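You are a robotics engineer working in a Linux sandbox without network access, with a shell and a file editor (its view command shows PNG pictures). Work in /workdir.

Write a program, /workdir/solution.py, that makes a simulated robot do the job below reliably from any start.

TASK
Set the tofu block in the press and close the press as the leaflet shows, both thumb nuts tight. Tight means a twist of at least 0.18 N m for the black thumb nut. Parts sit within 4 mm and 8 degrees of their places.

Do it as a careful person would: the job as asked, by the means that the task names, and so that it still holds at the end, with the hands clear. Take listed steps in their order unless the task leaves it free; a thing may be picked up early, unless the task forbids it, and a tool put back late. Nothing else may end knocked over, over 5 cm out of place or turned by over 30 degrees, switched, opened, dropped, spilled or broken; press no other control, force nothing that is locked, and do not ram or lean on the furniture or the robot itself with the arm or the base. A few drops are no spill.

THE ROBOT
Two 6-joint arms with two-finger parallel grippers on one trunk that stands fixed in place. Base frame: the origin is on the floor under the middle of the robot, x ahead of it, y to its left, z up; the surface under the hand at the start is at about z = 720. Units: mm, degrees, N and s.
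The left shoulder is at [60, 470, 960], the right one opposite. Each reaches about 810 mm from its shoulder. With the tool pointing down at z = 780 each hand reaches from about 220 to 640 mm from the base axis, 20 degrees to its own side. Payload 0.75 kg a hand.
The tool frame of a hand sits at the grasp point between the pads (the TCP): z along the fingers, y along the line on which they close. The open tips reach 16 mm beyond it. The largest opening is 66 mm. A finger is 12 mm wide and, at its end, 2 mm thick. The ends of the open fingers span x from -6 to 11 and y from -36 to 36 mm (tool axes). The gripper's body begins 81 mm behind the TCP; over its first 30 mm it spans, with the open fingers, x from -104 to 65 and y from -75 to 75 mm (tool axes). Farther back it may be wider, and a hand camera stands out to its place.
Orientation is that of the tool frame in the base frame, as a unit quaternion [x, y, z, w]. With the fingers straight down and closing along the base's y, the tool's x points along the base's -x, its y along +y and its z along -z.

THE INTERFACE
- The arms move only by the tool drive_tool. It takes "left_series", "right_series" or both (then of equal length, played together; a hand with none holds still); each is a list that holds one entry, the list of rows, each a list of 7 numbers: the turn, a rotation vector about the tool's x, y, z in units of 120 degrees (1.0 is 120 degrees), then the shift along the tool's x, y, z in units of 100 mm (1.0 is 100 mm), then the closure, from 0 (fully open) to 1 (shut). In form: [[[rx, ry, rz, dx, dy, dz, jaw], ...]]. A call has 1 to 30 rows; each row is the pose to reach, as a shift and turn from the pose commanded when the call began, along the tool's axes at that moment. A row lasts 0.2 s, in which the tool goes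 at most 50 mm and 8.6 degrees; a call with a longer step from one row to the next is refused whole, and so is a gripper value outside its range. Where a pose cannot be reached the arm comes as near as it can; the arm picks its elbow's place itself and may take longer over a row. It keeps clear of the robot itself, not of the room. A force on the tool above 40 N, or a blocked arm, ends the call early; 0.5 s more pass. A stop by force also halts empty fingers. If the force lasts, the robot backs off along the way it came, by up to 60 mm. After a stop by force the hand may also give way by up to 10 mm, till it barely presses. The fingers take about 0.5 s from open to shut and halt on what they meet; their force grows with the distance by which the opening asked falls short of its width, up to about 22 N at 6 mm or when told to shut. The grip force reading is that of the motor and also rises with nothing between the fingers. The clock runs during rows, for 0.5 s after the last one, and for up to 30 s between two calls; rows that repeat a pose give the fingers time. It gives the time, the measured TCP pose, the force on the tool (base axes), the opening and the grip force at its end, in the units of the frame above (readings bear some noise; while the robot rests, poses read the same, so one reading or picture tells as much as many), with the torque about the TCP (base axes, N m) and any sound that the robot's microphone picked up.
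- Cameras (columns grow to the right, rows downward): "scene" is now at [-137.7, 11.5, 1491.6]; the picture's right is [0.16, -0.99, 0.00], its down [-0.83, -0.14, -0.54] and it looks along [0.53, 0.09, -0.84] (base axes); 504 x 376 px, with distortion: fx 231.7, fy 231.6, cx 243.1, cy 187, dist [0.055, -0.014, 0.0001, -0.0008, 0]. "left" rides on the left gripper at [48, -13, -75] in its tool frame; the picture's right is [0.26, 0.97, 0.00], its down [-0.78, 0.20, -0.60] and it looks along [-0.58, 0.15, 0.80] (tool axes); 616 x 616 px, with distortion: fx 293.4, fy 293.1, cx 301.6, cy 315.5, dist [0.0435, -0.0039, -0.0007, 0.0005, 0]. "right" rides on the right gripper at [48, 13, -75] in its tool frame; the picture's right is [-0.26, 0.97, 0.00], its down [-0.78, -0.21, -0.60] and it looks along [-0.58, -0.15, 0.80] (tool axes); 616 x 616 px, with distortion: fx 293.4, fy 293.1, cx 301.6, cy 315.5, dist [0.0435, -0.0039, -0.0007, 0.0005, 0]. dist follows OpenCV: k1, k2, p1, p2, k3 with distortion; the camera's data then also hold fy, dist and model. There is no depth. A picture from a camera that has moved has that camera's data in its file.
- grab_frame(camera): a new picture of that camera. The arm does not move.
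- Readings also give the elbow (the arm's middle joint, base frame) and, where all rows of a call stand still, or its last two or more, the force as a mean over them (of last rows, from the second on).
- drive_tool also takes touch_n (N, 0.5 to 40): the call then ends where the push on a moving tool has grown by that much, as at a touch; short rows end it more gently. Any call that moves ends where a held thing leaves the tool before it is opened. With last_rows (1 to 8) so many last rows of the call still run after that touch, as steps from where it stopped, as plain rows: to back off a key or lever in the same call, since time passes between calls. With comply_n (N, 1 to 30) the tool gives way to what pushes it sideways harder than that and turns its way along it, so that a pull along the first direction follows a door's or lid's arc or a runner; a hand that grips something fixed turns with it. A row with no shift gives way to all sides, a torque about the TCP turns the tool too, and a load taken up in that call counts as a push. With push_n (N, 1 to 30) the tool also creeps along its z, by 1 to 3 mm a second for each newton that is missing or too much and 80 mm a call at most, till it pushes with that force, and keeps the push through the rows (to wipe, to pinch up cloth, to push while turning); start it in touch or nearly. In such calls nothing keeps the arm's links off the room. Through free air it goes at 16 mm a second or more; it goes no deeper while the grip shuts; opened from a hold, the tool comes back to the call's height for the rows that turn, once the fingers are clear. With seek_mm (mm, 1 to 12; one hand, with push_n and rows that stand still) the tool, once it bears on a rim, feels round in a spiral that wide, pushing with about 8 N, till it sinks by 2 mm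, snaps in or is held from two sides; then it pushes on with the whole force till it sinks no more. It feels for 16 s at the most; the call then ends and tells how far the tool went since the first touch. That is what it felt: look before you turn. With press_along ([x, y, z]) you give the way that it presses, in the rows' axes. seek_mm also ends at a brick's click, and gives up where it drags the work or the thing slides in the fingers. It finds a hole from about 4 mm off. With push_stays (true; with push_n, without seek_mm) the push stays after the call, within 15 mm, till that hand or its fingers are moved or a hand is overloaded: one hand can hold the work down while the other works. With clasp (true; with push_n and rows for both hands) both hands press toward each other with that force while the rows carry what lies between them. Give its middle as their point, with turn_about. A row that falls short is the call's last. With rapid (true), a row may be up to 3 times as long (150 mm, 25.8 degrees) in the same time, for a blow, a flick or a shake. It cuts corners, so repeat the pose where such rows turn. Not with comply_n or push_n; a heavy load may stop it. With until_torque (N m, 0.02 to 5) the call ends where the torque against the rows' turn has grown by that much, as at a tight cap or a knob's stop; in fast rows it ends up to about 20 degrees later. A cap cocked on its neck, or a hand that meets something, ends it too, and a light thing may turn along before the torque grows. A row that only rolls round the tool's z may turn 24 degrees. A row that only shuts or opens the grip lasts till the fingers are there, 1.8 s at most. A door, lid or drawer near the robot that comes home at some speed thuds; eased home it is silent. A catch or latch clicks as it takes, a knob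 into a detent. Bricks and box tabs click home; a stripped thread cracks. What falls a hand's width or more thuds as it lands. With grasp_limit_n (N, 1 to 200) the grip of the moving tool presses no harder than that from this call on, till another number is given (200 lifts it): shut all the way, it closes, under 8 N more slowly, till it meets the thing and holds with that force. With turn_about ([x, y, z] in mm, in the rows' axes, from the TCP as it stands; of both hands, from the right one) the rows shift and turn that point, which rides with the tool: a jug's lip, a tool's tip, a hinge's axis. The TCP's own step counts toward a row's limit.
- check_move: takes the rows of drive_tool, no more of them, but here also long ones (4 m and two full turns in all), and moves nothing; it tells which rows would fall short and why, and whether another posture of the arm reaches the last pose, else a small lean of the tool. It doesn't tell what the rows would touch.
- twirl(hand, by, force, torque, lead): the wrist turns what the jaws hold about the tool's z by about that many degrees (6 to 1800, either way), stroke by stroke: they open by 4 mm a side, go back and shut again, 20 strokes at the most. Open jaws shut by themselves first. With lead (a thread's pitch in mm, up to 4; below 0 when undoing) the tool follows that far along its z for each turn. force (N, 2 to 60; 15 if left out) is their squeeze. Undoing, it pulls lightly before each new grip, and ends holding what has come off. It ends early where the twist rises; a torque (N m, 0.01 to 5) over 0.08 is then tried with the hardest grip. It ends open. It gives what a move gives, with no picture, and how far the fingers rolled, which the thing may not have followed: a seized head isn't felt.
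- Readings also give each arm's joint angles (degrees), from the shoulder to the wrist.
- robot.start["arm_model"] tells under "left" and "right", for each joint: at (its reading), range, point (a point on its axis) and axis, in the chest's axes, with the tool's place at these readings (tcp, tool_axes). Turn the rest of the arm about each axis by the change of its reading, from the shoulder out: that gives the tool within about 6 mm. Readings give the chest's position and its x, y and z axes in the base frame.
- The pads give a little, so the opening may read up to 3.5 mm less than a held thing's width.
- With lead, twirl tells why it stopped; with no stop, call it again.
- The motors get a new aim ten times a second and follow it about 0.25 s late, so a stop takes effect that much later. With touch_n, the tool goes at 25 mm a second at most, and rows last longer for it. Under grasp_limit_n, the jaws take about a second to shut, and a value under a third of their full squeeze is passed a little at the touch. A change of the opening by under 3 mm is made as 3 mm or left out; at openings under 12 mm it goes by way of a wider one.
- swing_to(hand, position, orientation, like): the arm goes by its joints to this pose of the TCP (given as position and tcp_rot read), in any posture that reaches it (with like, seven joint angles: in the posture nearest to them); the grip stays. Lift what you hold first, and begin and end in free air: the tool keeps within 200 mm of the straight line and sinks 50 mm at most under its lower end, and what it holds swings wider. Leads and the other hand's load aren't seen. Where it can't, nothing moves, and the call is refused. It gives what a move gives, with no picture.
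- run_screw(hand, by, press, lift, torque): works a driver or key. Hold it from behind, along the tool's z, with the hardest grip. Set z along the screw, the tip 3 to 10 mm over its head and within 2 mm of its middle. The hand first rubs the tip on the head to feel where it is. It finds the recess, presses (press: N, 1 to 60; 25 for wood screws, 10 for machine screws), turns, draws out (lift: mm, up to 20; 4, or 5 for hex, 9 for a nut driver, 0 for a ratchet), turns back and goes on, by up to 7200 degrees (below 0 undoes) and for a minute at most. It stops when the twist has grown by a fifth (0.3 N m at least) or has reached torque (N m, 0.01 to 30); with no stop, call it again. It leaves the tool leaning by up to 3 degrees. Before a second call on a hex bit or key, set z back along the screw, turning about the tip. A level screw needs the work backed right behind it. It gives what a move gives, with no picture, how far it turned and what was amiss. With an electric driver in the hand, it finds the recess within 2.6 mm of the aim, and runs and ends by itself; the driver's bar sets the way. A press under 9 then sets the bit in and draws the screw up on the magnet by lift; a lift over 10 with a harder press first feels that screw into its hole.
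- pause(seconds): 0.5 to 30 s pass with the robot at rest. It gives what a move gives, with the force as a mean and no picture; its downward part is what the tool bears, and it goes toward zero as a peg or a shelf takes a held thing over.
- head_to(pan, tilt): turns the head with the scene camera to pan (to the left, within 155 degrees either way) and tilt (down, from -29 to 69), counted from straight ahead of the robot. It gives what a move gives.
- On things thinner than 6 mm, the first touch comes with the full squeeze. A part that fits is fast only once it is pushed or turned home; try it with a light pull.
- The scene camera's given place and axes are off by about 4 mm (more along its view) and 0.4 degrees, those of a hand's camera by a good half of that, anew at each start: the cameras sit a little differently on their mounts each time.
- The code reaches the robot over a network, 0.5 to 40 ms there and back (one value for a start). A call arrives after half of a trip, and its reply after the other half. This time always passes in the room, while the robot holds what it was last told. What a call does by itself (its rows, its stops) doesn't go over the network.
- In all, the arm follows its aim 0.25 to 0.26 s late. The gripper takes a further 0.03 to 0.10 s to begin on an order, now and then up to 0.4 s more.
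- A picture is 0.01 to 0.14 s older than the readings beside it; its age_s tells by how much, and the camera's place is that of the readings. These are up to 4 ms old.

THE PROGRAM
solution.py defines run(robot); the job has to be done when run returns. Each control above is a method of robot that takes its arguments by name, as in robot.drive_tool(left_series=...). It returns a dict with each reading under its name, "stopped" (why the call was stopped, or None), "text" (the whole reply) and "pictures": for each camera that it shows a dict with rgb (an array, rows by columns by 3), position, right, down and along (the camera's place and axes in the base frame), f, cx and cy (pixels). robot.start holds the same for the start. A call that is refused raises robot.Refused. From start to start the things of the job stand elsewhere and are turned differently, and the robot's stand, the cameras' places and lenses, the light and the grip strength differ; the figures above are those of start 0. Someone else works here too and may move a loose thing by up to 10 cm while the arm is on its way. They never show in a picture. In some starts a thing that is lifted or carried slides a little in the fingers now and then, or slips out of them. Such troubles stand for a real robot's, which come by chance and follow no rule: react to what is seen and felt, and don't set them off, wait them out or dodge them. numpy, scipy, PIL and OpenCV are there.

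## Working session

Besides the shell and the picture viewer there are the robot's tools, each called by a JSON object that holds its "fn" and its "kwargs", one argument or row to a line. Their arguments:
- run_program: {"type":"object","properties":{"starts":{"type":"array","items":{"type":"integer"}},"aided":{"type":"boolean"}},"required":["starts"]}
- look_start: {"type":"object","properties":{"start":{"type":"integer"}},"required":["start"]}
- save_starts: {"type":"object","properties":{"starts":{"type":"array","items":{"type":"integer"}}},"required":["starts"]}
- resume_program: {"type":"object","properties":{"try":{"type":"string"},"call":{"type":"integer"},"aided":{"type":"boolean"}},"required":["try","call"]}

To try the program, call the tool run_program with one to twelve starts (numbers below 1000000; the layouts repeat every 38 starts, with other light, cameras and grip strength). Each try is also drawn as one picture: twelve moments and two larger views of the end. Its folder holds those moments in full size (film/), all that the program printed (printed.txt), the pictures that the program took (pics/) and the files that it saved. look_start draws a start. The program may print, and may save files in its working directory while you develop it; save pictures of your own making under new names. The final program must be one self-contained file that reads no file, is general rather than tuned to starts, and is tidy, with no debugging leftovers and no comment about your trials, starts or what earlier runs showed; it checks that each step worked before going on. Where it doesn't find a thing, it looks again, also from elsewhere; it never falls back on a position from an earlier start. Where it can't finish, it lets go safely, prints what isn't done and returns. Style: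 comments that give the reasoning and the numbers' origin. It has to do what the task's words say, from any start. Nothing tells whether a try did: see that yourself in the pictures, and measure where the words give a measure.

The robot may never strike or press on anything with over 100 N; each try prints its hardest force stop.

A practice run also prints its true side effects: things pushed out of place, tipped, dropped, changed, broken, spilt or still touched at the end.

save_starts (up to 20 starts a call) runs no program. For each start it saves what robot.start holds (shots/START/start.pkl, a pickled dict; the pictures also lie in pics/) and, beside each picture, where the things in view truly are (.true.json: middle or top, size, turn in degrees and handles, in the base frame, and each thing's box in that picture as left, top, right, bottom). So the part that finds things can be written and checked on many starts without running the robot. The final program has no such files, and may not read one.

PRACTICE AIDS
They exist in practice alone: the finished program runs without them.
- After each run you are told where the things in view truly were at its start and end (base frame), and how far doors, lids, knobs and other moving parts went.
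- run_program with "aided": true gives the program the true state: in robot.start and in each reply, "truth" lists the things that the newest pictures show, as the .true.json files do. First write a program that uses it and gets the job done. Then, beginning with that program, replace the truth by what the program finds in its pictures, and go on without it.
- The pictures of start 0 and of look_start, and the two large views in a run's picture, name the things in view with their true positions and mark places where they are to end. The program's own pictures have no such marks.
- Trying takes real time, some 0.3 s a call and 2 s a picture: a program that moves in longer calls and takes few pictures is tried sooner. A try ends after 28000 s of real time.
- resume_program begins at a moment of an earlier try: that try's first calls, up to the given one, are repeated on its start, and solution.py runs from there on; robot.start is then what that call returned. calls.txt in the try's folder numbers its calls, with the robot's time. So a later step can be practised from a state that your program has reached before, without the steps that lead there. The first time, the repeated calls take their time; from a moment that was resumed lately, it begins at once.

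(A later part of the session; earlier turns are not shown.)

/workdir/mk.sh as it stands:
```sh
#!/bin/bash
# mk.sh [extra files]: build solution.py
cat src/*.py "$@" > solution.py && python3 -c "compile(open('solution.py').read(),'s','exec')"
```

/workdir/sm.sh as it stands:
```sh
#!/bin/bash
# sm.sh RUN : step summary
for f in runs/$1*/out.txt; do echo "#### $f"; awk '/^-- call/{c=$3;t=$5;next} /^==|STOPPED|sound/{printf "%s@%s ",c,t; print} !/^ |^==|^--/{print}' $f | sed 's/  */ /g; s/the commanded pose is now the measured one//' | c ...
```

```bash
cd /workdir; ./mk.sh; ./sm.sh 035 | cut -c1-130
```

```text
#### runs/035_start13/out.txt
28@54.5 == install basket left 2 [-34. 32. 43. 180. -0. 0.]
28@54.5 == SETBACK the basket is not as it was
40@71.6 == install basket left 6 [ 34. 32. 43. 0. 180. 0.]
40@71.6 == SETBACK the basket is not as it was
48@84.7 == install basket left 8 [ 34. -32. 43. 0. 180. 0.]
48@84.7 == SETBACK the basket is not as it was
55@94.2 == install basket left 5 [-34. -32. 43. 180. -0. 0.]
80@138.4 == seated basket [ -0.4 -0.5 -0.5 0. 0. -179.9]
80@138.4 == install tofu left 25 [ 2. 0. 31. 0. 180. 0.]
100@175.0 == seated tofu [-0.2 -0.4 -1.1 0.2 1. 0.1]
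100@175.0 == install plate left 0 [ -2. 0. 26. 180. -0. 0.]
120@210.8 == seated plate [-0.7 0.5 0.1 0.5 -0.2 0.1]
120@210.8 == install bar left 38 [ 5. -0. 13. -176. 0. 37.]
141@249.1 == seated bar [ 0.4 -0.6 -0. 0.6 0. 0. ]
141@249.1 == install collar right 29 [ 5. 5. 18. 62. -151. 10.]
141@249.1 [154] sound ['heard: thud']
141@249.1 == DROP collar from [350. -81. 881.] tilt 10
141@249.1 == SETBACK dropped 1
162@281.6 == install collar right 40 [ 2. 7. 18. 100. -131. 16.]
162@281.6 [174] sound ['heard: thud']
162@281.6 == DROP collar from [369. -83. 885.] tilt 17
162@281.6 == SETBACK dropped 2
182@307.9 == install collar right 35 [ 2. -7. 18. -100. -131. -16.]
182@307.9 [194] sound ['heard: thud']
182@307.9 == DROP collar from [426. 19. 882.] tilt 6
182@307.9 == SETBACK dropped 3
202@349.2 == install collar right 45 [ 0. 3. 19. 118. 118. -19.]
202@349.2 [213] sound ['heard: thud']
202@349.2 == DROP collar from [418. -32. 883.] tilt 14
202@349.2 == SETBACK dropped 4
221@374.6 == install collar right 42 [ -0. -7. 18. -118. -118. -19.]
242@421.7 == seated collar [ 0.7 -0.4 0.1 0.1 -0. -105.2]
242@421.7 == aside nut right 4 [ 452. -196. 729.]
263@465.2 == right collar left 40 91 173 24 44
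282@516.9 == install collar left 19 [ -1. 2. 19. 143. -110. 0.]
304@554.8 == seated collar [ -0.7 0.9 -0. -0. 0. 165.3]
304@554.8 == aside nut right 3 [309. -28. 729.]
327@598.8 == install nut left 0 [ 0. 0. 22. 0. 180. 0.]
327@598.8 [340] sound ['heard: thud']
327@598.8 == DROP nut from [333. 12. 881.] tilt 11
327@598.8 == SETBACK dropped 5
327@598.8 [341] sound ['heard: thud, thud, thud, thud']
348@649.1 == search nut
348@649.1 == SETBACK the nut is nowhere to be seen
387@894.0 == search nut
387@894.0 == SETBACK the nut is nowhere to be seen
424@1136.8 == search nut
424@1136.8 == SETBACK the nut is nowhere to be seen
461@1375.9 == search nut
461@1375.9 == SETBACK the nut is nowhere to be seen
498@1625.3 == search nut
498@1625.3 == SETBACK the nut is nowhere to be seen
the nut is not in its place; the nut is not in its place; a nut is not tight; a nut is not tight
#### runs/035_start15/out.txt
27@53.0 == install basket left 2 [-34. 32. 43. 180. -0. 0.]
52@100.5 == seated basket [ 0.6 -0.5 -0.6 0.2 -0. 0.1]
52@100.5 == install tofu left 21 [ 2. 0. 31. 0. 180. 0.]
74@140.3 == seated tofu [ -0. -0.2 -0.8 0.2 -0.3 179.9]
74@140.3 == install plate left 6 [ -4. 0. 25. 180. -0. 9.]
94@171.1 == seated plate [ 0.4 -0.1 1.9 0.5 -0.2 0.3]
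94@171.1 == install bar left 37 [ 5. -0. 13. -176. 0. 37.]
115@207.2 == seated bar [-1. 0.2 -0.3 -0.7 -0.1 -0.4]
115@207.2 == install collar right 30 [ 5. 5. 18. 62. -151. 10.]
115@207.2 [127] sound ['heard: thud, thud']
115@207.2 == DROP collar from [ 303. -172. 884.] tilt 49
115@207.2 == SETBACK dropped 1
115@207.2 [128] sound ['heard: thud']
135@243.6 == search collar
135@243.6 == SETBACK the collar is nowhere to be seen
176@358.7 == search collar
176@358.7 == SETBACK the collar is nowhere to be seen
214@471.2 == search collar
214@471.2 == SETBACK the collar is nowhere to be seen
252@579.5 == search collar
284@682.5 == install collar left 20 [ 2. 0. 19. 0. 180. 0.]
284@682.5 [295] sound ['heard: thud']
284@682.5 == DROP collar from [337. 116. 885.] tilt 16
284@682.5 == SETBACK dropped 2
303@730.1 == search collar
303@730.1 == SETBACK the collar is nowhere to be seen
344@840.1 == search collar
344@840.1 == SETBACK the collar is nowhere to be seen
the collar is not in its place; the collar is not in its place; the nut is not in its place; the nut is not in its place; a nut is
#### runs/035_start19/out.txt
27@51.8 == aside plate left 0 [426. 348. 729.]
47@86.0 == base left 36 [412. 56. 729.]
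62@113.6 == install basket left 8 [ 34. -32. 43. 0. 180. 0.]
84@159.9 == seated basket [ 0.1 0.2 -0.4 -0.1 0.2 -179.8]
84@159.9 == install tofu left 22 [ 2. 0. 31. 0. 180. 0.]
107@204.0 == seated tofu [ -0.3 0.3 -0.8 -0.1 0.3 -179.8]
107@204.0 == install plate left 4 [ -2. 0. 26. 180. -0. 0.]
128@239.9 == seated plate [ 0.2 -0. 1. 0.2 -0.7 179.7]
128@239.9 == install bar right 18 [ -7. 0. 12. 178. -0. 28.]
152@281.8 == seated bar [ 1.7 -0.2 0.2 0. 0. 0. ]
152@281.8 == install collar right 21 [ 2. 0. 19. 0. 180. 0.]
152@281.8 [163] sound ['heard: thud']
152@281.8 == DROP collar from [ 390. -137. 881.] tilt 4
152@281.8 == SETBACK dropped 1
171@311.4 == install collar right 21 [ 2. 0. 19. 0. 180. 0.]
171@311.4 [182] sound ['heard: thud']
171@311.4 == DROP collar from [ 390. -120. 882.] tilt 16
171@311.4 == SETBACK dropped 2
190@338.1 == install collar right 21 [ 2. 1. 19. 23. -178. -0.]
212@369.2 == seated collar [ 0.9 -0.2 0.3 -0. -0. -60.1]
212@369.2 == install collar left 20 [ -1. -2. 19. 156. 90. 0.]
212@369.2 [225] sound ['heard: thud']
212@369.2 == DROP collar from [368. 77. 882.] tilt 20
212@369.2 == SETBACK dropped 3
233@408.6 == install collar left 21 [ -2. 0. 19. 180. -0. 0.]
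233@408.6 == DROP collar from [394. 106. 881.] tilt 1
233@408.6 == SETBACK dropped 4
252@439.4 == install collar left 19 [ 2. 1. 19. 23. -178. -0.]
274@474.4 == seated collar [ -0.7 -0.4 0.1 -0.1 -0. -90. ]
274@474.4 == install nut right 10 [ 0. 0. 22. 156. 90. 0.]
274@474.4 [287] sound ['heard: thud']
274@474.4 == DROP nut from [487. -83. 881.] tilt 2
274@474.4 == SETBACK dropped 5
295@521.6 == install nut right 10 [ 0. 0. 22. 90. -156. -0.]
317@560.5 == install nut left 0 [ 0. 0. 22. 0. 180. 0.]
317@560.5 [329] sound ['heard: thud, thud']
317@560.5 == DROP nut from [384. 112. 880.] tilt 7
317@560.5 == SETBACK dropped 6
317@560.5 [330] sound ['heard: thud']
338@604.9 == search nut
338@604.9 == SETBACK the nut is nowhere to be seen
376@876.9 == search nut
376@876.9 == SETBACK the nut is nowhere to be seen
414@1148.8 == search nut
414@1148.8 == SETBACK the nut is nowhere to be seen
452@1419.2 == search nut
452@1419.2 == SETBACK the nut is nowhere to be seen
490@1690.2 == search nut
490@1690.2 == SETBACK the nut is nowhere to be seen
the nut is not in its place; a nut is not tight; a nut is not tight
#### runs/035_start20/out.txt
27@52.6 == aside collar right 0 [ 356. -107. 729.]
46@84.3 == base left 36 [412. 57. 729.]
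64@119.1 == install basket left 2 [-34. 32. 43. 180. -0. 0.]
85@152.9 == seated basket [-0.3 -0.4 -0.4 0.1 -0. -0.2]
85@152.9 == install tofu left 26 [ -2. 0. 31. 180. -0. 0.]
107@196.4 == seated tofu [ 0. 0.5 -1.1 1.9 -0.2 179.9]
107@196.4 == install plate left 1 [ -2. 0. 26. 180. -0. 0.]
127@231.1 == seated plate [-0.4 -0.7 0.7 -0.1 -0.1 0. ]
127@231.1 == install bar right 16 [ -7. 0. 12. 178. -0. 28.]
127@231.1 [137] drive_tool STOPPED: stopped in row 5 (right hand): the held thing left the tool; 
127@231.1 == SETBACK the right arm was stopped in row 5 (right hand): the held thing left the tool; 
147@262.2 == install bar right 22 [-10. 0. 11. 174. -0. 47.]
168@291.8 == seated bar [ 1.2 -0.2 0.5 0. 0.1 0.2]
168@291.8 == install collar right 20 [ 0. 2. 19. 127. -127. -0.]
168@291.8 [180] sound ['heard: thud']
168@291.8 == DROP collar from [415. -11. 882.] tilt 3
168@291.8 == SETBACK dropped 1
188@329.1 == install collar right 28 [ 2. -8. 17. -97. -127. -21.]
188@329.1 [201] sound ['heard: thud']
188@329.1 == DROP collar from [403. -31. 882.] tilt 6
188@329.1 == SETBACK dropped 2
209@365.9 == install collar right 35 [ 5. -8. 16. -76. -132. -20.]
230@401.4 == seated collar [ 0.6 -0.5 0.3 0.1 -0.1 -104.9]
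230@401.4 == install collar left 17 [ 2. 1. 19. 47. -174. -0.]
230@401.4 [243] sound ['heard: thud']
230@401.4 == DROP collar from [408. 129. 883.] tilt 17
230@401.4 == SETBACK dropped 3
251@438.1 == search collar
277@529.1 == aside nut right 7 [310. -94. 728.]
297@587.7 == aside nut left 0 [285. 85. 728.]
297@587.7 == SETBACK the nut is not as it was
307@612.4 == search nut
317@654.2 == right collar right 43 89 13 24 44
334@718.8 == install collar right 50 [ -9. -2. 16. -169. -22. -45.]
334@718.8 [346] sound ['heard: thud']
334@718.8 == DROP collar from [344. -77. 884.] tilt 9
334@718.8 == SETBACK dropped 4
354@750.4 == install collar left 35 [ -7. 4. 17. 164. -44. 35.]
379@795.6 == seated collar [-0.7 -0.1 -0.1 -0.1 -0.1 15.1]
379@795.6 == install nut right 0 [ 0. 0. 22. 90. -156. -0.]
379@795.6 [392] drive_tool STOPPED: stopped in row 6 (right hand): the held thing left the tool; 
379@795.6 [392] sound ['heard: thud']
379@795.6 == SETBACK the right arm was stopped in row 6 (right hand): the held thing left the tool; 
401@843.8 == search nut
422@935.5 == aside nut right 0 [286. -47. 728.]
441@980.7 == install nut left 0 [ 0. 0. 22. 156. -90. 0.]
441@980.7 [455] sound ['heard: thud']
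441@980.7 == DROP nut from [351. 52. 883.] tilt 3
441@980.7 == SETBACK dropped 6
463@1044.5 == install nut left 31 [ 0. 0. 22. 0. 180. 0.]
463@1044.5 == SETBACK the nut is not as it was
475@1077.5 == search nut
477@1081.9 == aside nut left 42 [286. 13. 728.]
477@1081.9 == SETBACK the nut is not as it was
484@1122.4 == search nut
486@1124.7 == aside nut right 43 [286. 13. 728.]
486@1124.7 == SETBACK the nut is not as it was
494@1170.6 == search nut
497@1177.7 == aside nut left 48 [286. 13. 728.]
497@1177.7 == SETBACK the nut is not as it was
the nut is not in its place; the nut is not in its place; a nut is not tight; a nut is not tight
#### runs/035_start33/out.txt
27@53.3 == base left 36 [442. 32. 729.]
43@86.1 == install basket left 6 [-34. -32. 43. 180. -0. 0.]
64@123.5 == seated basket [ -1. -0.2 -0.4 0.2 -0.1 179.9]
64@123.5 == install tofu left 27 [ -2. 0. 31. 180. -0. 0.]
64@123.5 == SETBACK the tofu is not as it was
74@143.4 == search tofu
76@145.9 == install tofu left 25 [ -2. 0. 31. 180. -0. 0.]
97@187.8 == seated tofu [-0.2 -0.1 -0.6 0.2 0.2 0. ]
97@187.8 == install plate left 3 [ -2. 0. 26. 180. -0. 0.]
117@220.6 == seated plate [-0.3 0.8 0.6 0.8 -0.2 0.1]
117@220.6 == install bar right 17 [ 7. 0. 12. -0. -162. -0.]
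141@265.6 == seated bar [ -0. 0.8 -0.1 0.1 0.1 -179.9]
141@265.6 == install collar right 22 [ 2. 1. 19. 23. -178. -0.]
141@265.6 [153] sound ['heard: thud']
141@265.6 == DROP collar from [ 400. -196. 882.] tilt 13
141@265.6 == SETBACK dropped 1
161@298.9 == install collar right 22 [ 2. 0. 19. 0. 180. 0.]
161@298.9 [172] sound ['heard: thud']
161@298.9 == DROP collar from [ 326. -168. 882.] tilt 7
161@298.9 == SETBACK dropped 2
180@330.3 == install collar right 22 [ -1. 1. 19. 166. -69. 0.]
180@330.3 [193] sound ['heard: thud']
180@330.3 == DROP collar from [ 415. -177. 884.] tilt 20
180@330.3 == SETBACK dropped 3
201@363.4 == install collar right 22 [ 0. 4. 19. 124. -124. 7.]
223@397.7 == seated collar [ 0.9 0.4 0. 0.1 0. 105. ]
223@397.7 == install collar right 60 [ 8. 5. 16. 39. -146. 10.]
223@397.7 [235] sound ['heard: thud']
223@397.7 == DROP collar from [360. -63. 887.] tilt 6
223@397.7 == SETBACK dropped 4
243@428.8 == install collar left 36 [ -6. 6. 17. 155. -64. 33.]
268@473.5 == seated collar [-1.1 -0.4 0.2 -0.2 -0.1 30. ]
268@473.5 == install nut right 8 [ 0. 0. 22. 0. 180. 0.]
268@473.5 [281] sound ['heard: thud']
268@473.5 == DROP nut from [ 343. -347. 880.] tilt 17
268@473.5 == SETBACK dropped 5
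268@473.5 [282] sound ['heard: thud, thud']
289@514.2 == search nut
289@514.2 == SETBACK the nut is nowhere to be seen
330@779.6 == search nut
330@779.6 == SETBACK the nut is nowhere to be seen
368@1037.9 == search nut
368@1037.9 == SETBACK the nut is nowhere to be seen
406@1294.1 == search nut
406@1294.1 == SETBACK the nut is nowhere to be seen
444@1546.3 == search nut
444@1546.3 == SETBACK the nut is nowhere to be seen
the nut is not in its place; the nut is not in its place; a nut is not tight; a nut is not tight
#### runs/035_start6/out.txt
28@55.6 == base left 36 [435. 28. 729.]
46@91.1 == install basket left 6 [ 34. -32. 43. 0. 180. 0.]
46@91.1 == SETBACK the base is not where it was
72@139.7 == search base
75@146.1 == SETBACK the base cannot be brought within reach
   (x4 more)
the basket is not in its place; the tofu is not in its place; the plate is not in its place; the bar is not in its place; the coll
```

```bash
cd /workdir; ls; wc -l src/*.py; cat mk.sh; ls runs | tail -20
```

```text
ba.py
ba006.pkl
cams006.pkl
ck.py
dev.py
devlog.py
e1.py
ed.py
epi.py
exp1.py
exp10.py
exp11.py
exp12.py
exp13.py
exp14.py
exp15.py
exp16.py
exp2.py
exp3.py
exp4.py
exp5.py
exp6.py
exp7.py
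exp8.py
exp9.py
fcal.py
fing.pkl
ftri.py
fz.py
geo.pkl
geo.py
lay.py
lib0.py
mk.sh
ml.py
mont.py
o0.pkl
o1.pkl
o1.txt
o2.txt
old41.txt
pics
plot.py
replay.py
runs
sc.py
shots
show.py
sm.sh
solution.py
src
src_bak1
src_bak2
src_bak3
src_bak4
src_bak5
src_bak6
start0
strays.pkl
t1.py
t10.py
t11.py
t12.py
t13.py
t14.py
t15.py
t16.py
t17.py
t18.py
t19.py
t2.py
t20.py
t21.py
t22.py
t23.py
t24.py
t25.py
t26.py
t27.py
t28.py
t29.py
t3.py
t30.py
t31.py
t32.py
t33.py
t34.py
t35.py
t36.py
t37.py
t38.py
t39.py
t4.py
t40.py
t41.py
t42.py
t43.py
t44.py
t45.py
t46.py
t47.py
t48.py
t5.py
t6.py
t7.py
t8.py
t9.py
v
vis0.py
zoom.py
    82 src/a_geo.py
   179 src/b_arm.py
   253 src/c_shapes.py
   219 src/d_see.py
   424 src/e_world.py
   255 src/f_plan.py
   246 src/g_move.py
   293 src/h_job.py
  1951 total
#!/bin/bash
# mk.sh [extra files]: build solution.py
cat src/*.py "$@" > solution.py && python3 -c "compile(open('solution.py').read(),'s','exec')"
032_start20
032_start22
033_start12
033_start14
033_start19
033_start22
033_start23
033_start4
034_start12
034_start22
034_start23
034_start24
034_start25
034_start4
035_start13
035_start15
035_start19
035_start20
035_start33
035_start6
```

```bash
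cd /workdir; cat src/h_job.py
```

```text
# ---------------------------------------------------------------- the job

# Places (x, y, z) and headings from which the left hand surveys its half; the right one mirrors them.
SURVEY = ((400, 330, 1000, -90), (400, 130, 1000, -90), (380, 80, 960, -20), (470, 230, 970, 0), (330, 300, 980, 0))

PITCH = 1.25                                                # of the posts' thread (M8)
LEVEL = 97.7                                                # height of both nuts' undersides as they begin to press a level bar
BEARS = 0.13                                                # N m; a nut that runs free reads up to 0.1
ROLL = 158                                                  # how far the wrist is rolled either way; its stop is at 174
STEPS, REPEATS = 90, 5                                      # the job takes about 25 steps; how often one setback may recur


def tight(nut):
    """Tight is 0.18 N m. A reading holds up to 0.06 of the wrist's own friction, and 0.02 of noise."""
    last = np.array(nut.twists[-8:])
    return bool(nut.post and nut.T[2, 3] < LEVEL + 3 and (np.any(last >= 0.33) or np.sum(last >= 0.26) >= 4))


class Job(Hands):
    """Does what is due, one step at a time. Each step starts from what the cameras last showed,
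    so after a setback the same loop finds the way on."""

    surveyed = False

    def survey(self):
        for arm in self.arms:
            arm.swing(backward(arm.side, parked(arm.side)))
        self.robot.head_to(pan=0, tilt=55)
        self.overview(self.robot.grab_frame(camera='scene')['pictures']['scene'])
        for arm, side in zip(self.arms, (1, -1)):
            calibrated = False
            for x, y, z, yaw in SURVEY:
                self.travel(arm, downward((x, side * y, z), side * yaw))
                calibrated = calibrated or self.calibrate(arm, self.robot.grab_frame(camera=arm.side)['pictures'][arm.side])
                if calibrated:
                    self.look(arm)
            if not calibrated:
                raise Setback('the %s camera does not show its fingers' % arm.side)
        self.surveyed = True

    def search(self, thing):
        """Look where it was, then with the head, then all over the table, till a hand camera has it."""
        def places():
            for yaw in (0, 70, -70):
                if thing.T is None:
                    for arm in self.arms:
                        self.park(arm)
                    self.overview(self.robot.grab_frame(camera='scene')['pictures']['scene'])
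                if thing.T is not None:
                    yield self.where(thing)[:3, 3], yaw
            middle = 450 if self.board.T is None else self.where(self.board)[0, 3]
            for n, y in enumerate((-390, -240, -80, 80, 240, 390)):
                for x in (-90, 90)[::(-1) ** n]:
                    yield np.array([middle + x, y]), 0

        thing.tumbled = thing.kind in LIES
        for place, yaw in places():
            self.peer(place, yaw)
            if thing.sure:
                return
        raise Setback('the %s is nowhere to be seen' % thing.kind)

    def carry(self, thing, route, support, finish):
        """Take a thing up and finish with it at the route's end. A failure counts against that route."""
        before, spot = self.failures, inv(self.where(support)) @ route.end
        self.failures += tuple((route.arm.side, T @ route.grip) for T in (self.where(thing), route.end))
        self.pick(thing, route)
        finish(route.arm, thing, support, spot)
        self.failures = before

    def set_aside(self, things, goal=None, reserved=()):
        """Take one of some things to a free place. If they are hemmed in, a neighbour goes first."""
        def room(thing):
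            return gap(thing.shape, self.where(thing), things[0].shape, self.where(things[0]))

        others = [thing for thing in self.loose() if thing not in things and thing is not self.bar and room(thing) < 30]
        movers = things + sorted(others, key=room)
        for thing in movers:
            route = self.stopover(thing, goal if thing in things else None, reserved)
            if route:
                print('== aside', thing.kind, route.arm.side, round(route.cost), route.end[:3, 3].round())
                support = self.base if route.end[2, 3] > BOARD_TOP + 50 else self.board
                return self.carry(thing, route, support, self.place)
        for thing in movers:
            T = self.where(thing)
            route = (tilt_of(T) > 20 or not self.route(thing, T, T)) and self.righting(thing)
            if route:
                print('== right', thing.kind, route.arm.side, round(route.cost), round(tilt_of(T)), round(tilt_of(route.end)), route.width, route.opening)
                return self.carry(thing, route, self.board, self.tip)
        things[0].sure = False                              # it may not lie as it seemed to
        raise Setback('no hand gets at the %s' % things[0].kind)

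    def pull_up_base(self):
        """Slide the base to where both arms can work on it, once that way is clear."""
        plan = self.work_place()
        if not plan:
            raise Setback('the base cannot be brought within reach')
        route, blocking, swept = plan
        if blocking:
            return self.set_aside(blocking, reserved=swept)
        print('== base', route.arm.side, round(route.cost), route.end[:3, 3].round())
        self.carry(self.base, route, self.board, self.drag)

    def seated(self, thing, post):
        """Is a part in its place? A nut is as soon as it is on the tip of its post. The plate may
        seem too high, as the gap round it looks like its edge; on the basket's rim it would be tilted."""
        off = inv(self.seat(thing, post)) @ self.where(thing)
        height, tilt = {'nut': (9.5, 6), 'plate': (4.5, 3)}.get(thing.kind, (3, 6))
        return (np.linalg.norm(off[:2, 3]) < 3.3 and abs(off[2, 3]) < height and tilt_of(off) < tilt
                and (thing.period < 180 or abs(wrap(yaw_of(off), 180)) < 6))

    def install(self, parts):
        """Put the next of some like parts into the press, or find that it is there."""
        posts = [0] if len(parts) == 1 else [k for k in (1, -1) if all(part.post != k for part in parts)]
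        parts = [part for part in parts if part.post is None]
        for part in parts:
            for post in posts:
                if self.seated(part, post):
                    print('== seated', part.kind, to_six(inv(self.seat(part, post)) @ self.where(part)).round(1))
                    T = self.where(part)
                    height = (T if part.kind == 'nut' else self.seat(part, post))[2, 3]
                    part.post, part.tumbled = post, False
                    return self.put(part, flat(*T[:2, 3], height, yaw_of(T)), [0.4] * 6, self.base)
        pairs = list(zip(sorted(parts, key=lambda part: self.where(part)[1, 3]),
                         sorted(posts, key=lambda post: self.seat(parts[0], post)[1, 3])))
        for part, post in pairs:
            route = self.route(part, self.where(part), self.seat(part, post), part.kind == 'nut')
            if route:
                print('== install', part.kind, route.arm.side, round(route.cost), to_six(route.grip).round())
                seat, entry = SEATS[part.kind]
                return self.carry(part, route, self.base, self.start_nut if part.kind == 'nut' else partial(self.place, entry=entry - seat))
        self.set_aside([part], self.seat(part, post))

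    # -- the nuts

    def start_nut(self, arm, nut, base, spot):
        """The tip of the post goes 2.5 mm into a nut before the thread begins; half a turn then holds it.
        A nut that rests on the tip's edge is hardly higher, but lies beside the axis."""
        self.bring(arm, nut, base, spot, 40)
        for _ in range(7):
            self.hover(arm, nut, base, spot, 18)
            if self.lower(arm, nut, base, spot, 5) < 8.6 and np.linalg.norm(self.offset(nut, base, spot)[:2]) < 1:
                on_axis = flat(*spot[:2, 3], 104.5, yaw_of(inv(self.where(base)) @ self.where(nut)))
                self.put(nut, self.where(base) @ on_axis, [0.15, 0.15, 0.5, 0.3, 0.3, 2], base)
                nut.post, nut.tumbled, nut.twists = int(np.sign(spot[0, 3])), False, []
                self.turn_nut(arm, nut, ROLL - arm.q[5])
                self.let_go(arm, nut)
                return self.go(arm, raised(self.tool(arm), 60), step=15)
        raise Setback('the nut does not go on its post')

    def turn_nut(self, arm, nut, degrees, **options):
        """Roll the wrist clockwise. That drags the base a little, and under load may turn it about the nut."""
        start = arm.q[5]
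        try:
            arm.roll(degrees, **options)
        finally:
            degrees = max(arm.q[5] - start, 0)
            nut.T = nut.T @ flat(0, 0, -PITCH * degrees / 360, -degrees)
            self.loosen(nut, np.array([0, 0, 0.8, 0.2, 0.2, 15]) * np.sqrt(degrees / 300))
            self.loosen(self.base, np.array([3.5, 3.5, 0, 0, 0, 3]) * np.sqrt(degrees / 300))
        along = np.array([0, -np.radians(nut.post * POST_X), 0, 0, 0, 1]) * min(0.6 * degrees, 7) * (arm.twist > BEARS)
        self.P[self.base.slot, self.base.slot] += np.outer(along, along)

    def tighten(self, arm, nut):
        """A stroke in short steps, with the twist read at rest after each. It ends early where the
        pads begin to ride over the lobes, and after 36 degrees under load, since the base may be turning along."""
        degrees, loaded, opening = 4, 0, arm.opening
        while arm.q[5] + degrees < ROLL and loaded < 36 and abs(arm.opening - opening) < 0.9 and not tight(nut):
            self.turn_nut(arm, nut, degrees, step=6, rest=3)
            print('   twist', round(degrees), round(arm.twist, 2), round(arm.aim[5] - arm.q[5], 2), arm.push, arm.opening)
            nut.twists.append(arm.twist)
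            loaded += degrees * (arm.twist > 0.17)
            degrees = 6 if arm.twist > BEARS else 12

    def let_go(self, arm, nut):
        """Stop pressing, open, and roll back till the camera faces the press."""
        arm.follow([arm.q])
        arm.grip(opening_for(WIDTH['nut']))
        arm.roll(-arm.q[5])
        self.check_nut(arm, nut)

    def check_nut(self, arm, nut):
        self.jostle()
        for _ in range(2):
            self.look(arm)
            if nut.seen and self.base.seen:
                print('   nut', to_six(nut.T).round(1), to_six(self.where(self.base))[[0, 1, 5]].round(1))
                return
        nut.sure = self.base.sure = False
        raise Setback('the nut is not where it was')

    def screw(self, nut, height, home):
        """Run a nut down to a height in fast strokes of the wrist, and if asked on till it is tight."""
        def over(roll):
            T = downward(apply(self.where(nut), (0, 0, 6 + TIP[2])), 0)
            return T @ flat(0, 0, 0, roll - self.joints(arm, T)[5])

        arm = min(self.arms, key=lambda arm: np.linalg.norm(self.where(nut)[:2, 3] - SHOULDER[arm.side][:2]))
        print('== screw', nut.post, round(height, 1), home, arm.side)
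        self.travel(arm, raised(over(0), 45))
        arm.grip(opening_for(WIDTH['nut']))
        self.check_nut(arm, nut)
        for _ in range(12):
            free, bears = (nut.T[2, 3] - height) / PITCH * 360, max(nut.twists[-3:], default=0) > BEARS
            if tight(nut) or (free < 90 and not home):
                return self.go(arm, raised(self.tool(arm), 60), step=15)
            # Roll back to where the pads meet two dales, and get onto the nut's axis.
            first = -60 if bears else 30 - ROLL
            first += wrap(yaw_of(inv(self.tool(arm)) @ self.where(nut)) + arm.q[5] - first, 60)
            arm.roll(first - arm.q[5])
            for _ in range(3):
                off = apply(inv(self.tool(arm)) @ self.where(nut), (0, 0, 6)) - TIP * [0, 0, 1]
                if np.linalg.norm(off[:2]) < 1.1 and abs(off[2]) < 3:
                    break
                self.sink(arm, over(first))
            arm.grip(0)
            print('   off', off.round(1), arm.opening)
            if abs(arm.opening - 30.5) > 2.2:
                raise Setback('the fingers have missed the nut')
            self.go(arm, raised(self.tool(arm), -4), step=4)        # pressing keeps the base from turning along
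            try:
                if free > 24 and not bears:
                    self.turn_nut(arm, nut, min(ROLL - arm.q[5], free), until_torque=0.25)
                if home or bears:
                    self.tighten(arm, nut)
            except Setback:                                 # it may bear sooner than it should: feel for that next
                nut.twists.append(1.1 * BEARS)
            self.let_go(arm, nut)
        raise Setback('a nut does not get tight')

    # -- the order of things

    def undone(self):
        parts = [self.basket, self.tofu, self.plate, self.bar, *self.collars, *self.nuts]
        return ['the %s is not in its place' % part.kind for part in parts if part.post is None or not part.sure] \
            + ['a nut is not tight' for nut in self.nuts if not tight(nut)]

    def step(self):
        """Do the next thing. Returns False when none is left."""
        if not self.surveyed:
            return self.survey()
        for thing in self.things:
            if not thing.sure:
                print('== search', thing.kind)
                return self.search(thing)
        groups = [group for group in ([self.basket], [self.tofu], [self.plate], [self.bar], self.collars, self.nuts)
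                  if any(part.post is None for part in group)]
        if not self.workable(self.where(self.base), REACH + (20 if not groups else -2 if self.basket.post is None else 2)):
            return self.pull_up_base()
        if groups:
            return self.install(groups[0])
        # One nut alone only tips the bar, which bears once the two heights add up to those of a level
        # one. So the first is run down to its height, the second tightened, and then the first.
        low, high = sorted(self.nuts, key=lambda nut: nut.T[2, 3])
        if low.T[2, 3] > LEVEL + 0.5 and not tight(low) and not tight(high):
            return self.screw(low, LEVEL, home=False)
        for nut, other in ((high, low), (low, high)):
            if not tight(nut):
                return self.screw(nut, np.inf if tight(other) else 2 * LEVEL + 0.9 - other.T[2, 3], home=True)
        return False

    def free_hands(self):
        for arm in self.arms:
            if self.load(arm):
                self.put_back(arm, self.load(arm))
            if arm.opening < 62:
                arm.grip(min(arm.opening + 22, 66))
            if self.tool(arm)[2, 3] < SAFE:
                self.go(arm, self.tool(arm) @ pose((0, 0, -60)), step=15)
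            arm.settle()
            arm.grip(66)
        self.jostle()


def run(robot):
    job, setbacks, troubled = Job(robot), Counter(), False
    for _ in range(STEPS):
        try:
            if troubled:
                job.free_hands()
            troubled = False
            if max(setbacks.values(), default=0) >= REPEATS or job.step() is False:
                break
        except (Setback, robot.Refused, ValueError) as setback:      # the last: a view too poor to reckon with
            print('== SETBACK', setback)
            setbacks[str(setback)] += 1
            troubled = True
    for arm in job.arms:
        with suppress(Setback, robot.Refused):
            job.park(arm)
    print('; '.join(job.undone()) or 'The press is closed and both nuts are tight.')
```

```bash
cd /workdir; cat src/a_geo.py src/b_arm.py
```

```text
from collections import Counter, namedtuple
from contextlib import suppress
from functools import cache, cached_property, partial

import cv2
import numpy as np
from scipy.spatial import ConvexHull, KDTree
from scipy.spatial.transform import Rotation


# ---------------------------------------------------------------- rigid poses (4 x 4, mm)

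def turn(axis, degrees):
    """Rotation matrix about 'x', 'y' or 'z'."""
    c, s = np.cos(np.radians(degrees)), np.sin(np.radians(degrees))
    return np.array({'x': ((1, 0, 0), (0, c, -s), (0, s, c)), 'y': ((c, 0, s), (0, 1, 0), (-s, 0, c)),
                     'z': ((c, -s, 0), (s, c, 0), (0, 0, 1))}[axis])


def unit(v):
    v = np.asarray(v, float)
    return v / np.maximum(np.linalg.norm(v, axis=-1, keepdims=True), 1e-12)


def pose(p=(0, 0, 0), R=None):
    T = np.eye(4)
    T[:3, 3] = p
    if R is not None:
        T[:3, :3] = R
    return T


def flat(x, y, z, yaw):
    """Pose of a thing that stands level."""
    return pose((x, y, z), turn('z', yaw))


def inv(T):
    return pose(-T[:3, :3].T @ T[:3, 3], T[:3, :3].T)


def apply(T, points):
    return np.asarray(points, float) @ T[:3, :3].T + T[:3, 3]


def rotvec(R):
    return Rotation.from_matrix(R[:3, :3]).as_rotvec(degrees=True)


def from_six(v):
    """Pose from a shift (mm) and a rotation vector (degrees)."""
    return pose(v[:3], cv2.Rodrigues(np.radians(v[3:]))[0])


def to_six(T):
    return np.r_[T[:3, 3], rotvec(T)]


def yaw_of(T):
    return np.degrees(np.arctan2(T[1, 0], T[0, 0]))


def tilt_of(T):
    return np.degrees(np.arccos(np.clip(T[2, 2], -1, 1)))


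def wrap(degrees, period=360.0):
    return (degrees + period / 2) % period - period / 2


def slopes(f, x, h=0.01):
    """Jacobian of f at x."""
    y = f(x)
    return np.array([f(x + h * e) - y for e in np.eye(len(x))]).T / h


def grid(*axes):
    return np.stack(np.meshgrid(*axes, indexing='ij'), -1).reshape(-1, len(axes))


def span(half, step):
    return np.arange(-int(half / step), int(half / step) + 1) * float(step)


# ---------------------------------------------------------------- the arms

# Link lengths as robot.start["arm_model"] gives them.
SHOULDER = {'left': np.array([60.0, 470, 960]), 'right': np.array([60.0, -470, 960])}
UPPER_ARM, FOREARM, HAND = np.array([59.55, 0, 300]), 300.0, 199.8
DOWN = np.diag([-1.0, 1, -1])


def forward(side, q):
    """Tool pose for the joints waist, shoulder, elbow, forearm roll, wrist pitch, wrist roll."""
    upper = turn('z', q[0]) @ turn('y', q[1])
    fore = upper @ turn('y', q[2])
    R = fore @ turn('z', q[3]) @ turn('y', q[4]) @ turn('z', q[5])
    return pose(SHOULDER[side] + upper @ UPPER_ARM + fore[:, 2] * FOREARM + R[:, 2] * HAND, R)


def stretch(side, T):
    """Distance from the shoulder to the wrist; the straight arm has 605.8."""
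    return np.linalg.norm(T[:3, 3] - T[:3, 2] * HAND - SHOULDER[side])


def backward(side, T, roll=0.0):
    """Joints for a tool pose, elbow up, with the wrist roll nearest to the given one."""
    w = T[:3, 3] - T[:3, 2] * HAND - SHOULDER[side]
    a, b = np.linalg.norm(UPPER_ARM), FOREARM
    crook = np.degrees(np.arctan2(UPPER_ARM[0], UPPER_ARM[2]))
    bend = np.arccos(np.clip((w @ w - a * a - b * b) / (2 * a * b), -1, 0.995))
    waist = np.degrees(np.arctan2(w[1], w[0]))
    shoulder = np.degrees(np.arctan2(np.hypot(w[0], w[1]), w[2])
                          - np.arctan2(b * np.sin(bend), a + b * np.cos(bend))) - crook
    elbow = np.degrees(bend) + crook
    M = (turn('z', waist) @ turn('y', shoulder + elbow)).T @ T[:3, :3]
    return np.array([waist, shoulder, elbow, np.degrees(np.arctan2(M[1, 2], M[0, 2])), tilt_of(M),
                     roll + wrap(np.degrees(np.arctan2(M[2, 1], -M[2, 0])) - roll)])


def within_reach(side, T, reach):
    """The pose, leaning outward about the TCP as far as it must to keep the wrist that near."""
    for _ in range(60):
        if stretch(side, T) <= reach:
            break
        axis = unit(np.cross(T[:3, 2], T[:3, 3] - SHOULDER[side]))
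        T = pose(T[:3, 3], from_six(np.r_[0, 0, 0, axis * (0.1 + (stretch(side, T) - reach) / 4)])[:3, :3] @ T[:3, :3])
    return T


def downward(p, yaw, lean=(0, 0)):
    """Tool pose with the fingers down. At yaw 0 they close along y and the camera looks along x;
    lean is the way (x, y, in degrees) in which the fingers then tip."""
    return pose(p, from_six([0, 0, 0, lean[1], -lean[0], 0])[:3, :3] @ turn('z', yaw) @ DOWN)


def gravity(q):
    """Torque of the arm's weight on each joint, as a share of its greatest."""
    fore = turn('y', q[1] + q[2])
    hand = fore @ turn('z', q[3]) @ turn('y', q[4])
    wrist = np.cross(hand[:, 2], [0, 0, -1])
    elbow = 0.83 * fore[0, 2] + 0.17 * wrist[1]
    return np.array([0, 0.6 * np.sin(np.radians(q[1] + 11)) + 0.4 * elbow, elbow, wrist @ fore[:, 2], wrist @ hand[:, 1], 0])


def trail(q, way):
    """Reading minus command of each joint while it rises (way 1) or falls (-1); at 0, the middle of
    the band in which friction holds it. Fitted to the joint readings of slow moves in free air."""
    load = gravity(q)[1]
    sag = np.array([0, 0.14 + 1.84 * load, 0.41, 0, 0, 0])
    friction = np.array([0.14, 0.46 + 0.96 * load, 0.44, 0.14, 0.26, 0.22])
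    return sag - way * friction


class Setback(Exception):
    """A step has gone wrong in a way that another try may mend."""


class Arm:
    """One arm, as its motors know it.

    Each joint is a soft spring with dry friction. The commands lead by what it trails, joint by
    joint, so that the tool goes straight also where joints reverse. A joint that is to stay is
    commanded to the middle of its band; at the band's edge it would creep on with every call.
    """

    def __init__(self, robot, side):
        self.robot, self.side, self.mirror = robot, side, -1 if side == 'left' else 1
        self.take(robot.start)
        self.aim, self.jaw = self.q.copy(), 0.0
        self.held = np.zeros(6, bool)                       # the joints that are commanded to the middle of their bands
        self.lost = False                                   # a load has left the fingers

    def take(self, reply):
        """Keep a reply. Joint angles and pose are both rounded, so the two are merged."""
        T = pose(reply[self.side + '_position'], Rotation.from_quat(reply[self.side + '_tcp_rot']).as_matrix())
        read = np.array(reply[self.side + '_joint angles'])[[0, 1, 3, 4, 5, 6]] * [self.mirror, 1, 1, self.mirror, 1, self.mirror]

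        def misfit(q):
            return np.r_[to_six(inv(T) @ forward(self.side, q)) / ([0.1] * 3 + [0.06] * 3), (q - read) / 0.05]

        self.q = read - np.linalg.lstsq(slopes(misfit, read), misfit(read), rcond=None)[0]
        self.opening, self.squeeze = reply[self.side + '_opening'], reply[self.side + '_grip_force']
        self.push = reply[self.side + '_force'][2]
        self.twist = -T[:3, 2] @ reply[self.side + '_moment']       # against a clockwise roll

    def swing(self, q):
        """Go there by the joints. Unlike rows, this names the command itself, which is then known."""
        aim = q - trail(q, 0)
        T = forward(self.side, aim)
        like = np.insert(aim * [self.mirror, 1, 1, self.mirror, 1, self.mirror], 2, 0)
        self.take(self.robot.swing_to(hand=self.side, position=T[:3, 3].tolist(), like=like.tolist(),
                                      orientation=Rotation.from_matrix(T[:3, :3]).as_quat().tolist()))
        self.aim, self.held = aim, np.ones(6, bool)

    def drive(self, rows, **options):
        """Play rows. Returns why they were cut short, or None."""
        reply = self.robot.drive_tool(**{self.side + '_series': [rows]}, **options)
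        self.take(reply)
        stop = reply['stopped'] or next(('asked beyond its reach' for key in reply if 'out of reach' in key), None)
        if stop:
            self.settle()
        return stop

    def settle(self):
        """After a stop the robot has dropped its command, so name one that keeps the arm where it is."""
        self.aim, self.held = self.q - trail(self.q, 0), np.zeros(6, bool)
        with suppress(self.robot.Refused):
            self.swing(self.q)

    def send(self, aims, **options):
        """Play joint commands as rows, with further rows between those that lie too far apart."""
        path, last = [], self.aim
        for q in aims:
            step = to_six(inv(forward(self.side, last)) @ forward(self.side, q))
            n = int(max(np.linalg.norm(step[:3]) / 46, np.linalg.norm(step[3:]) / (8 if np.any((q - last)[:5]) else 23))) + 1
            path += [last + (q - last) * (k + 1) / n for k in range(n)]
            last = q
        for first in range(0, len(path), 20):
            part, origin = path[first:first + 20], inv(forward(self.side, self.aim))
            steps = [to_six(origin @ forward(self.side, q)) for q in part]
            stop = self.drive([[*(s[3:] / 120).tolist(), *(s[:3] / 100).tolist(), self.jaw] for s in steps], **options)
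            if stop:
                self.lost |= 'left the tool' in stop
                raise Setback('the %s arm was %s' % (self.side, stop))
            self.aim = part[-1].copy()

    def follow(self, path):
        """Bring the joint readings along a path."""
        at, way, aims = self.q, np.zeros(6), []
        for q in path:
            moves = np.abs(q - at) > [0.04, 0.04, 0.12, 0.03, 0.03, 0.03]
            at, way = np.where(moves, q, at), np.where(moves, np.sign(q - at), way)
            aims.append(np.where(self.held & (way == 0), self.aim, at - trail(at, way)))
        self.held = way == 0
        self.send(aims + aims[-1:])

    def line(self, start, q, step):
        """Path between two sets of joints on which the TCP goes straight."""
        a, b = forward(self.side, start), forward(self.side, q)
        n = int(max(np.linalg.norm(b[:3, 3] - a[:3, 3]) / step, np.abs(q - start).max() / 7)) + 1
        path = []
        for f in np.arange(1, n) / n:
            between = start + f * (q - start)
            T = pose(a[:3, 3] + f * (b[:3, 3] - a[:3, 3]), forward(self.side, between)[:3, :3])
            path.append(backward(self.side, within_reach(self.side, T, 602), between[5]))
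        return path + [q]

    def roll(self, degrees, step=22.0, rest=0, **options):
        """Turn the last joint alone, and rest for some rows. Above 0 is clockwise from behind the hand."""
        turns = np.r_[np.linspace(0, degrees, 2 + int(abs(degrees) / step))[1:], [degrees] * rest]
        self.send([self.aim + [0, 0, 0, 0, 0, a] for a in turns], **options)

    def grip(self, opening, force=200, rows=2):
        """Bring the fingers to that opening (mm), pressing with at most that force."""
        self.jaw = float(np.clip(1 - opening / 66, 0, 1))
        limit = {'grasp_limit_n': force} if opening < self.opening - 1 else {}      # lifted too soon, it would crush the load
        for _ in range(3):                                  # a thing that shifts between closing pads stops the call
            if not self.drive([[0] * 6 + [self.jaw]] * rows, **limit):
                return
        raise Setback('the %s fingers do not get to their opening' % self.side)
```

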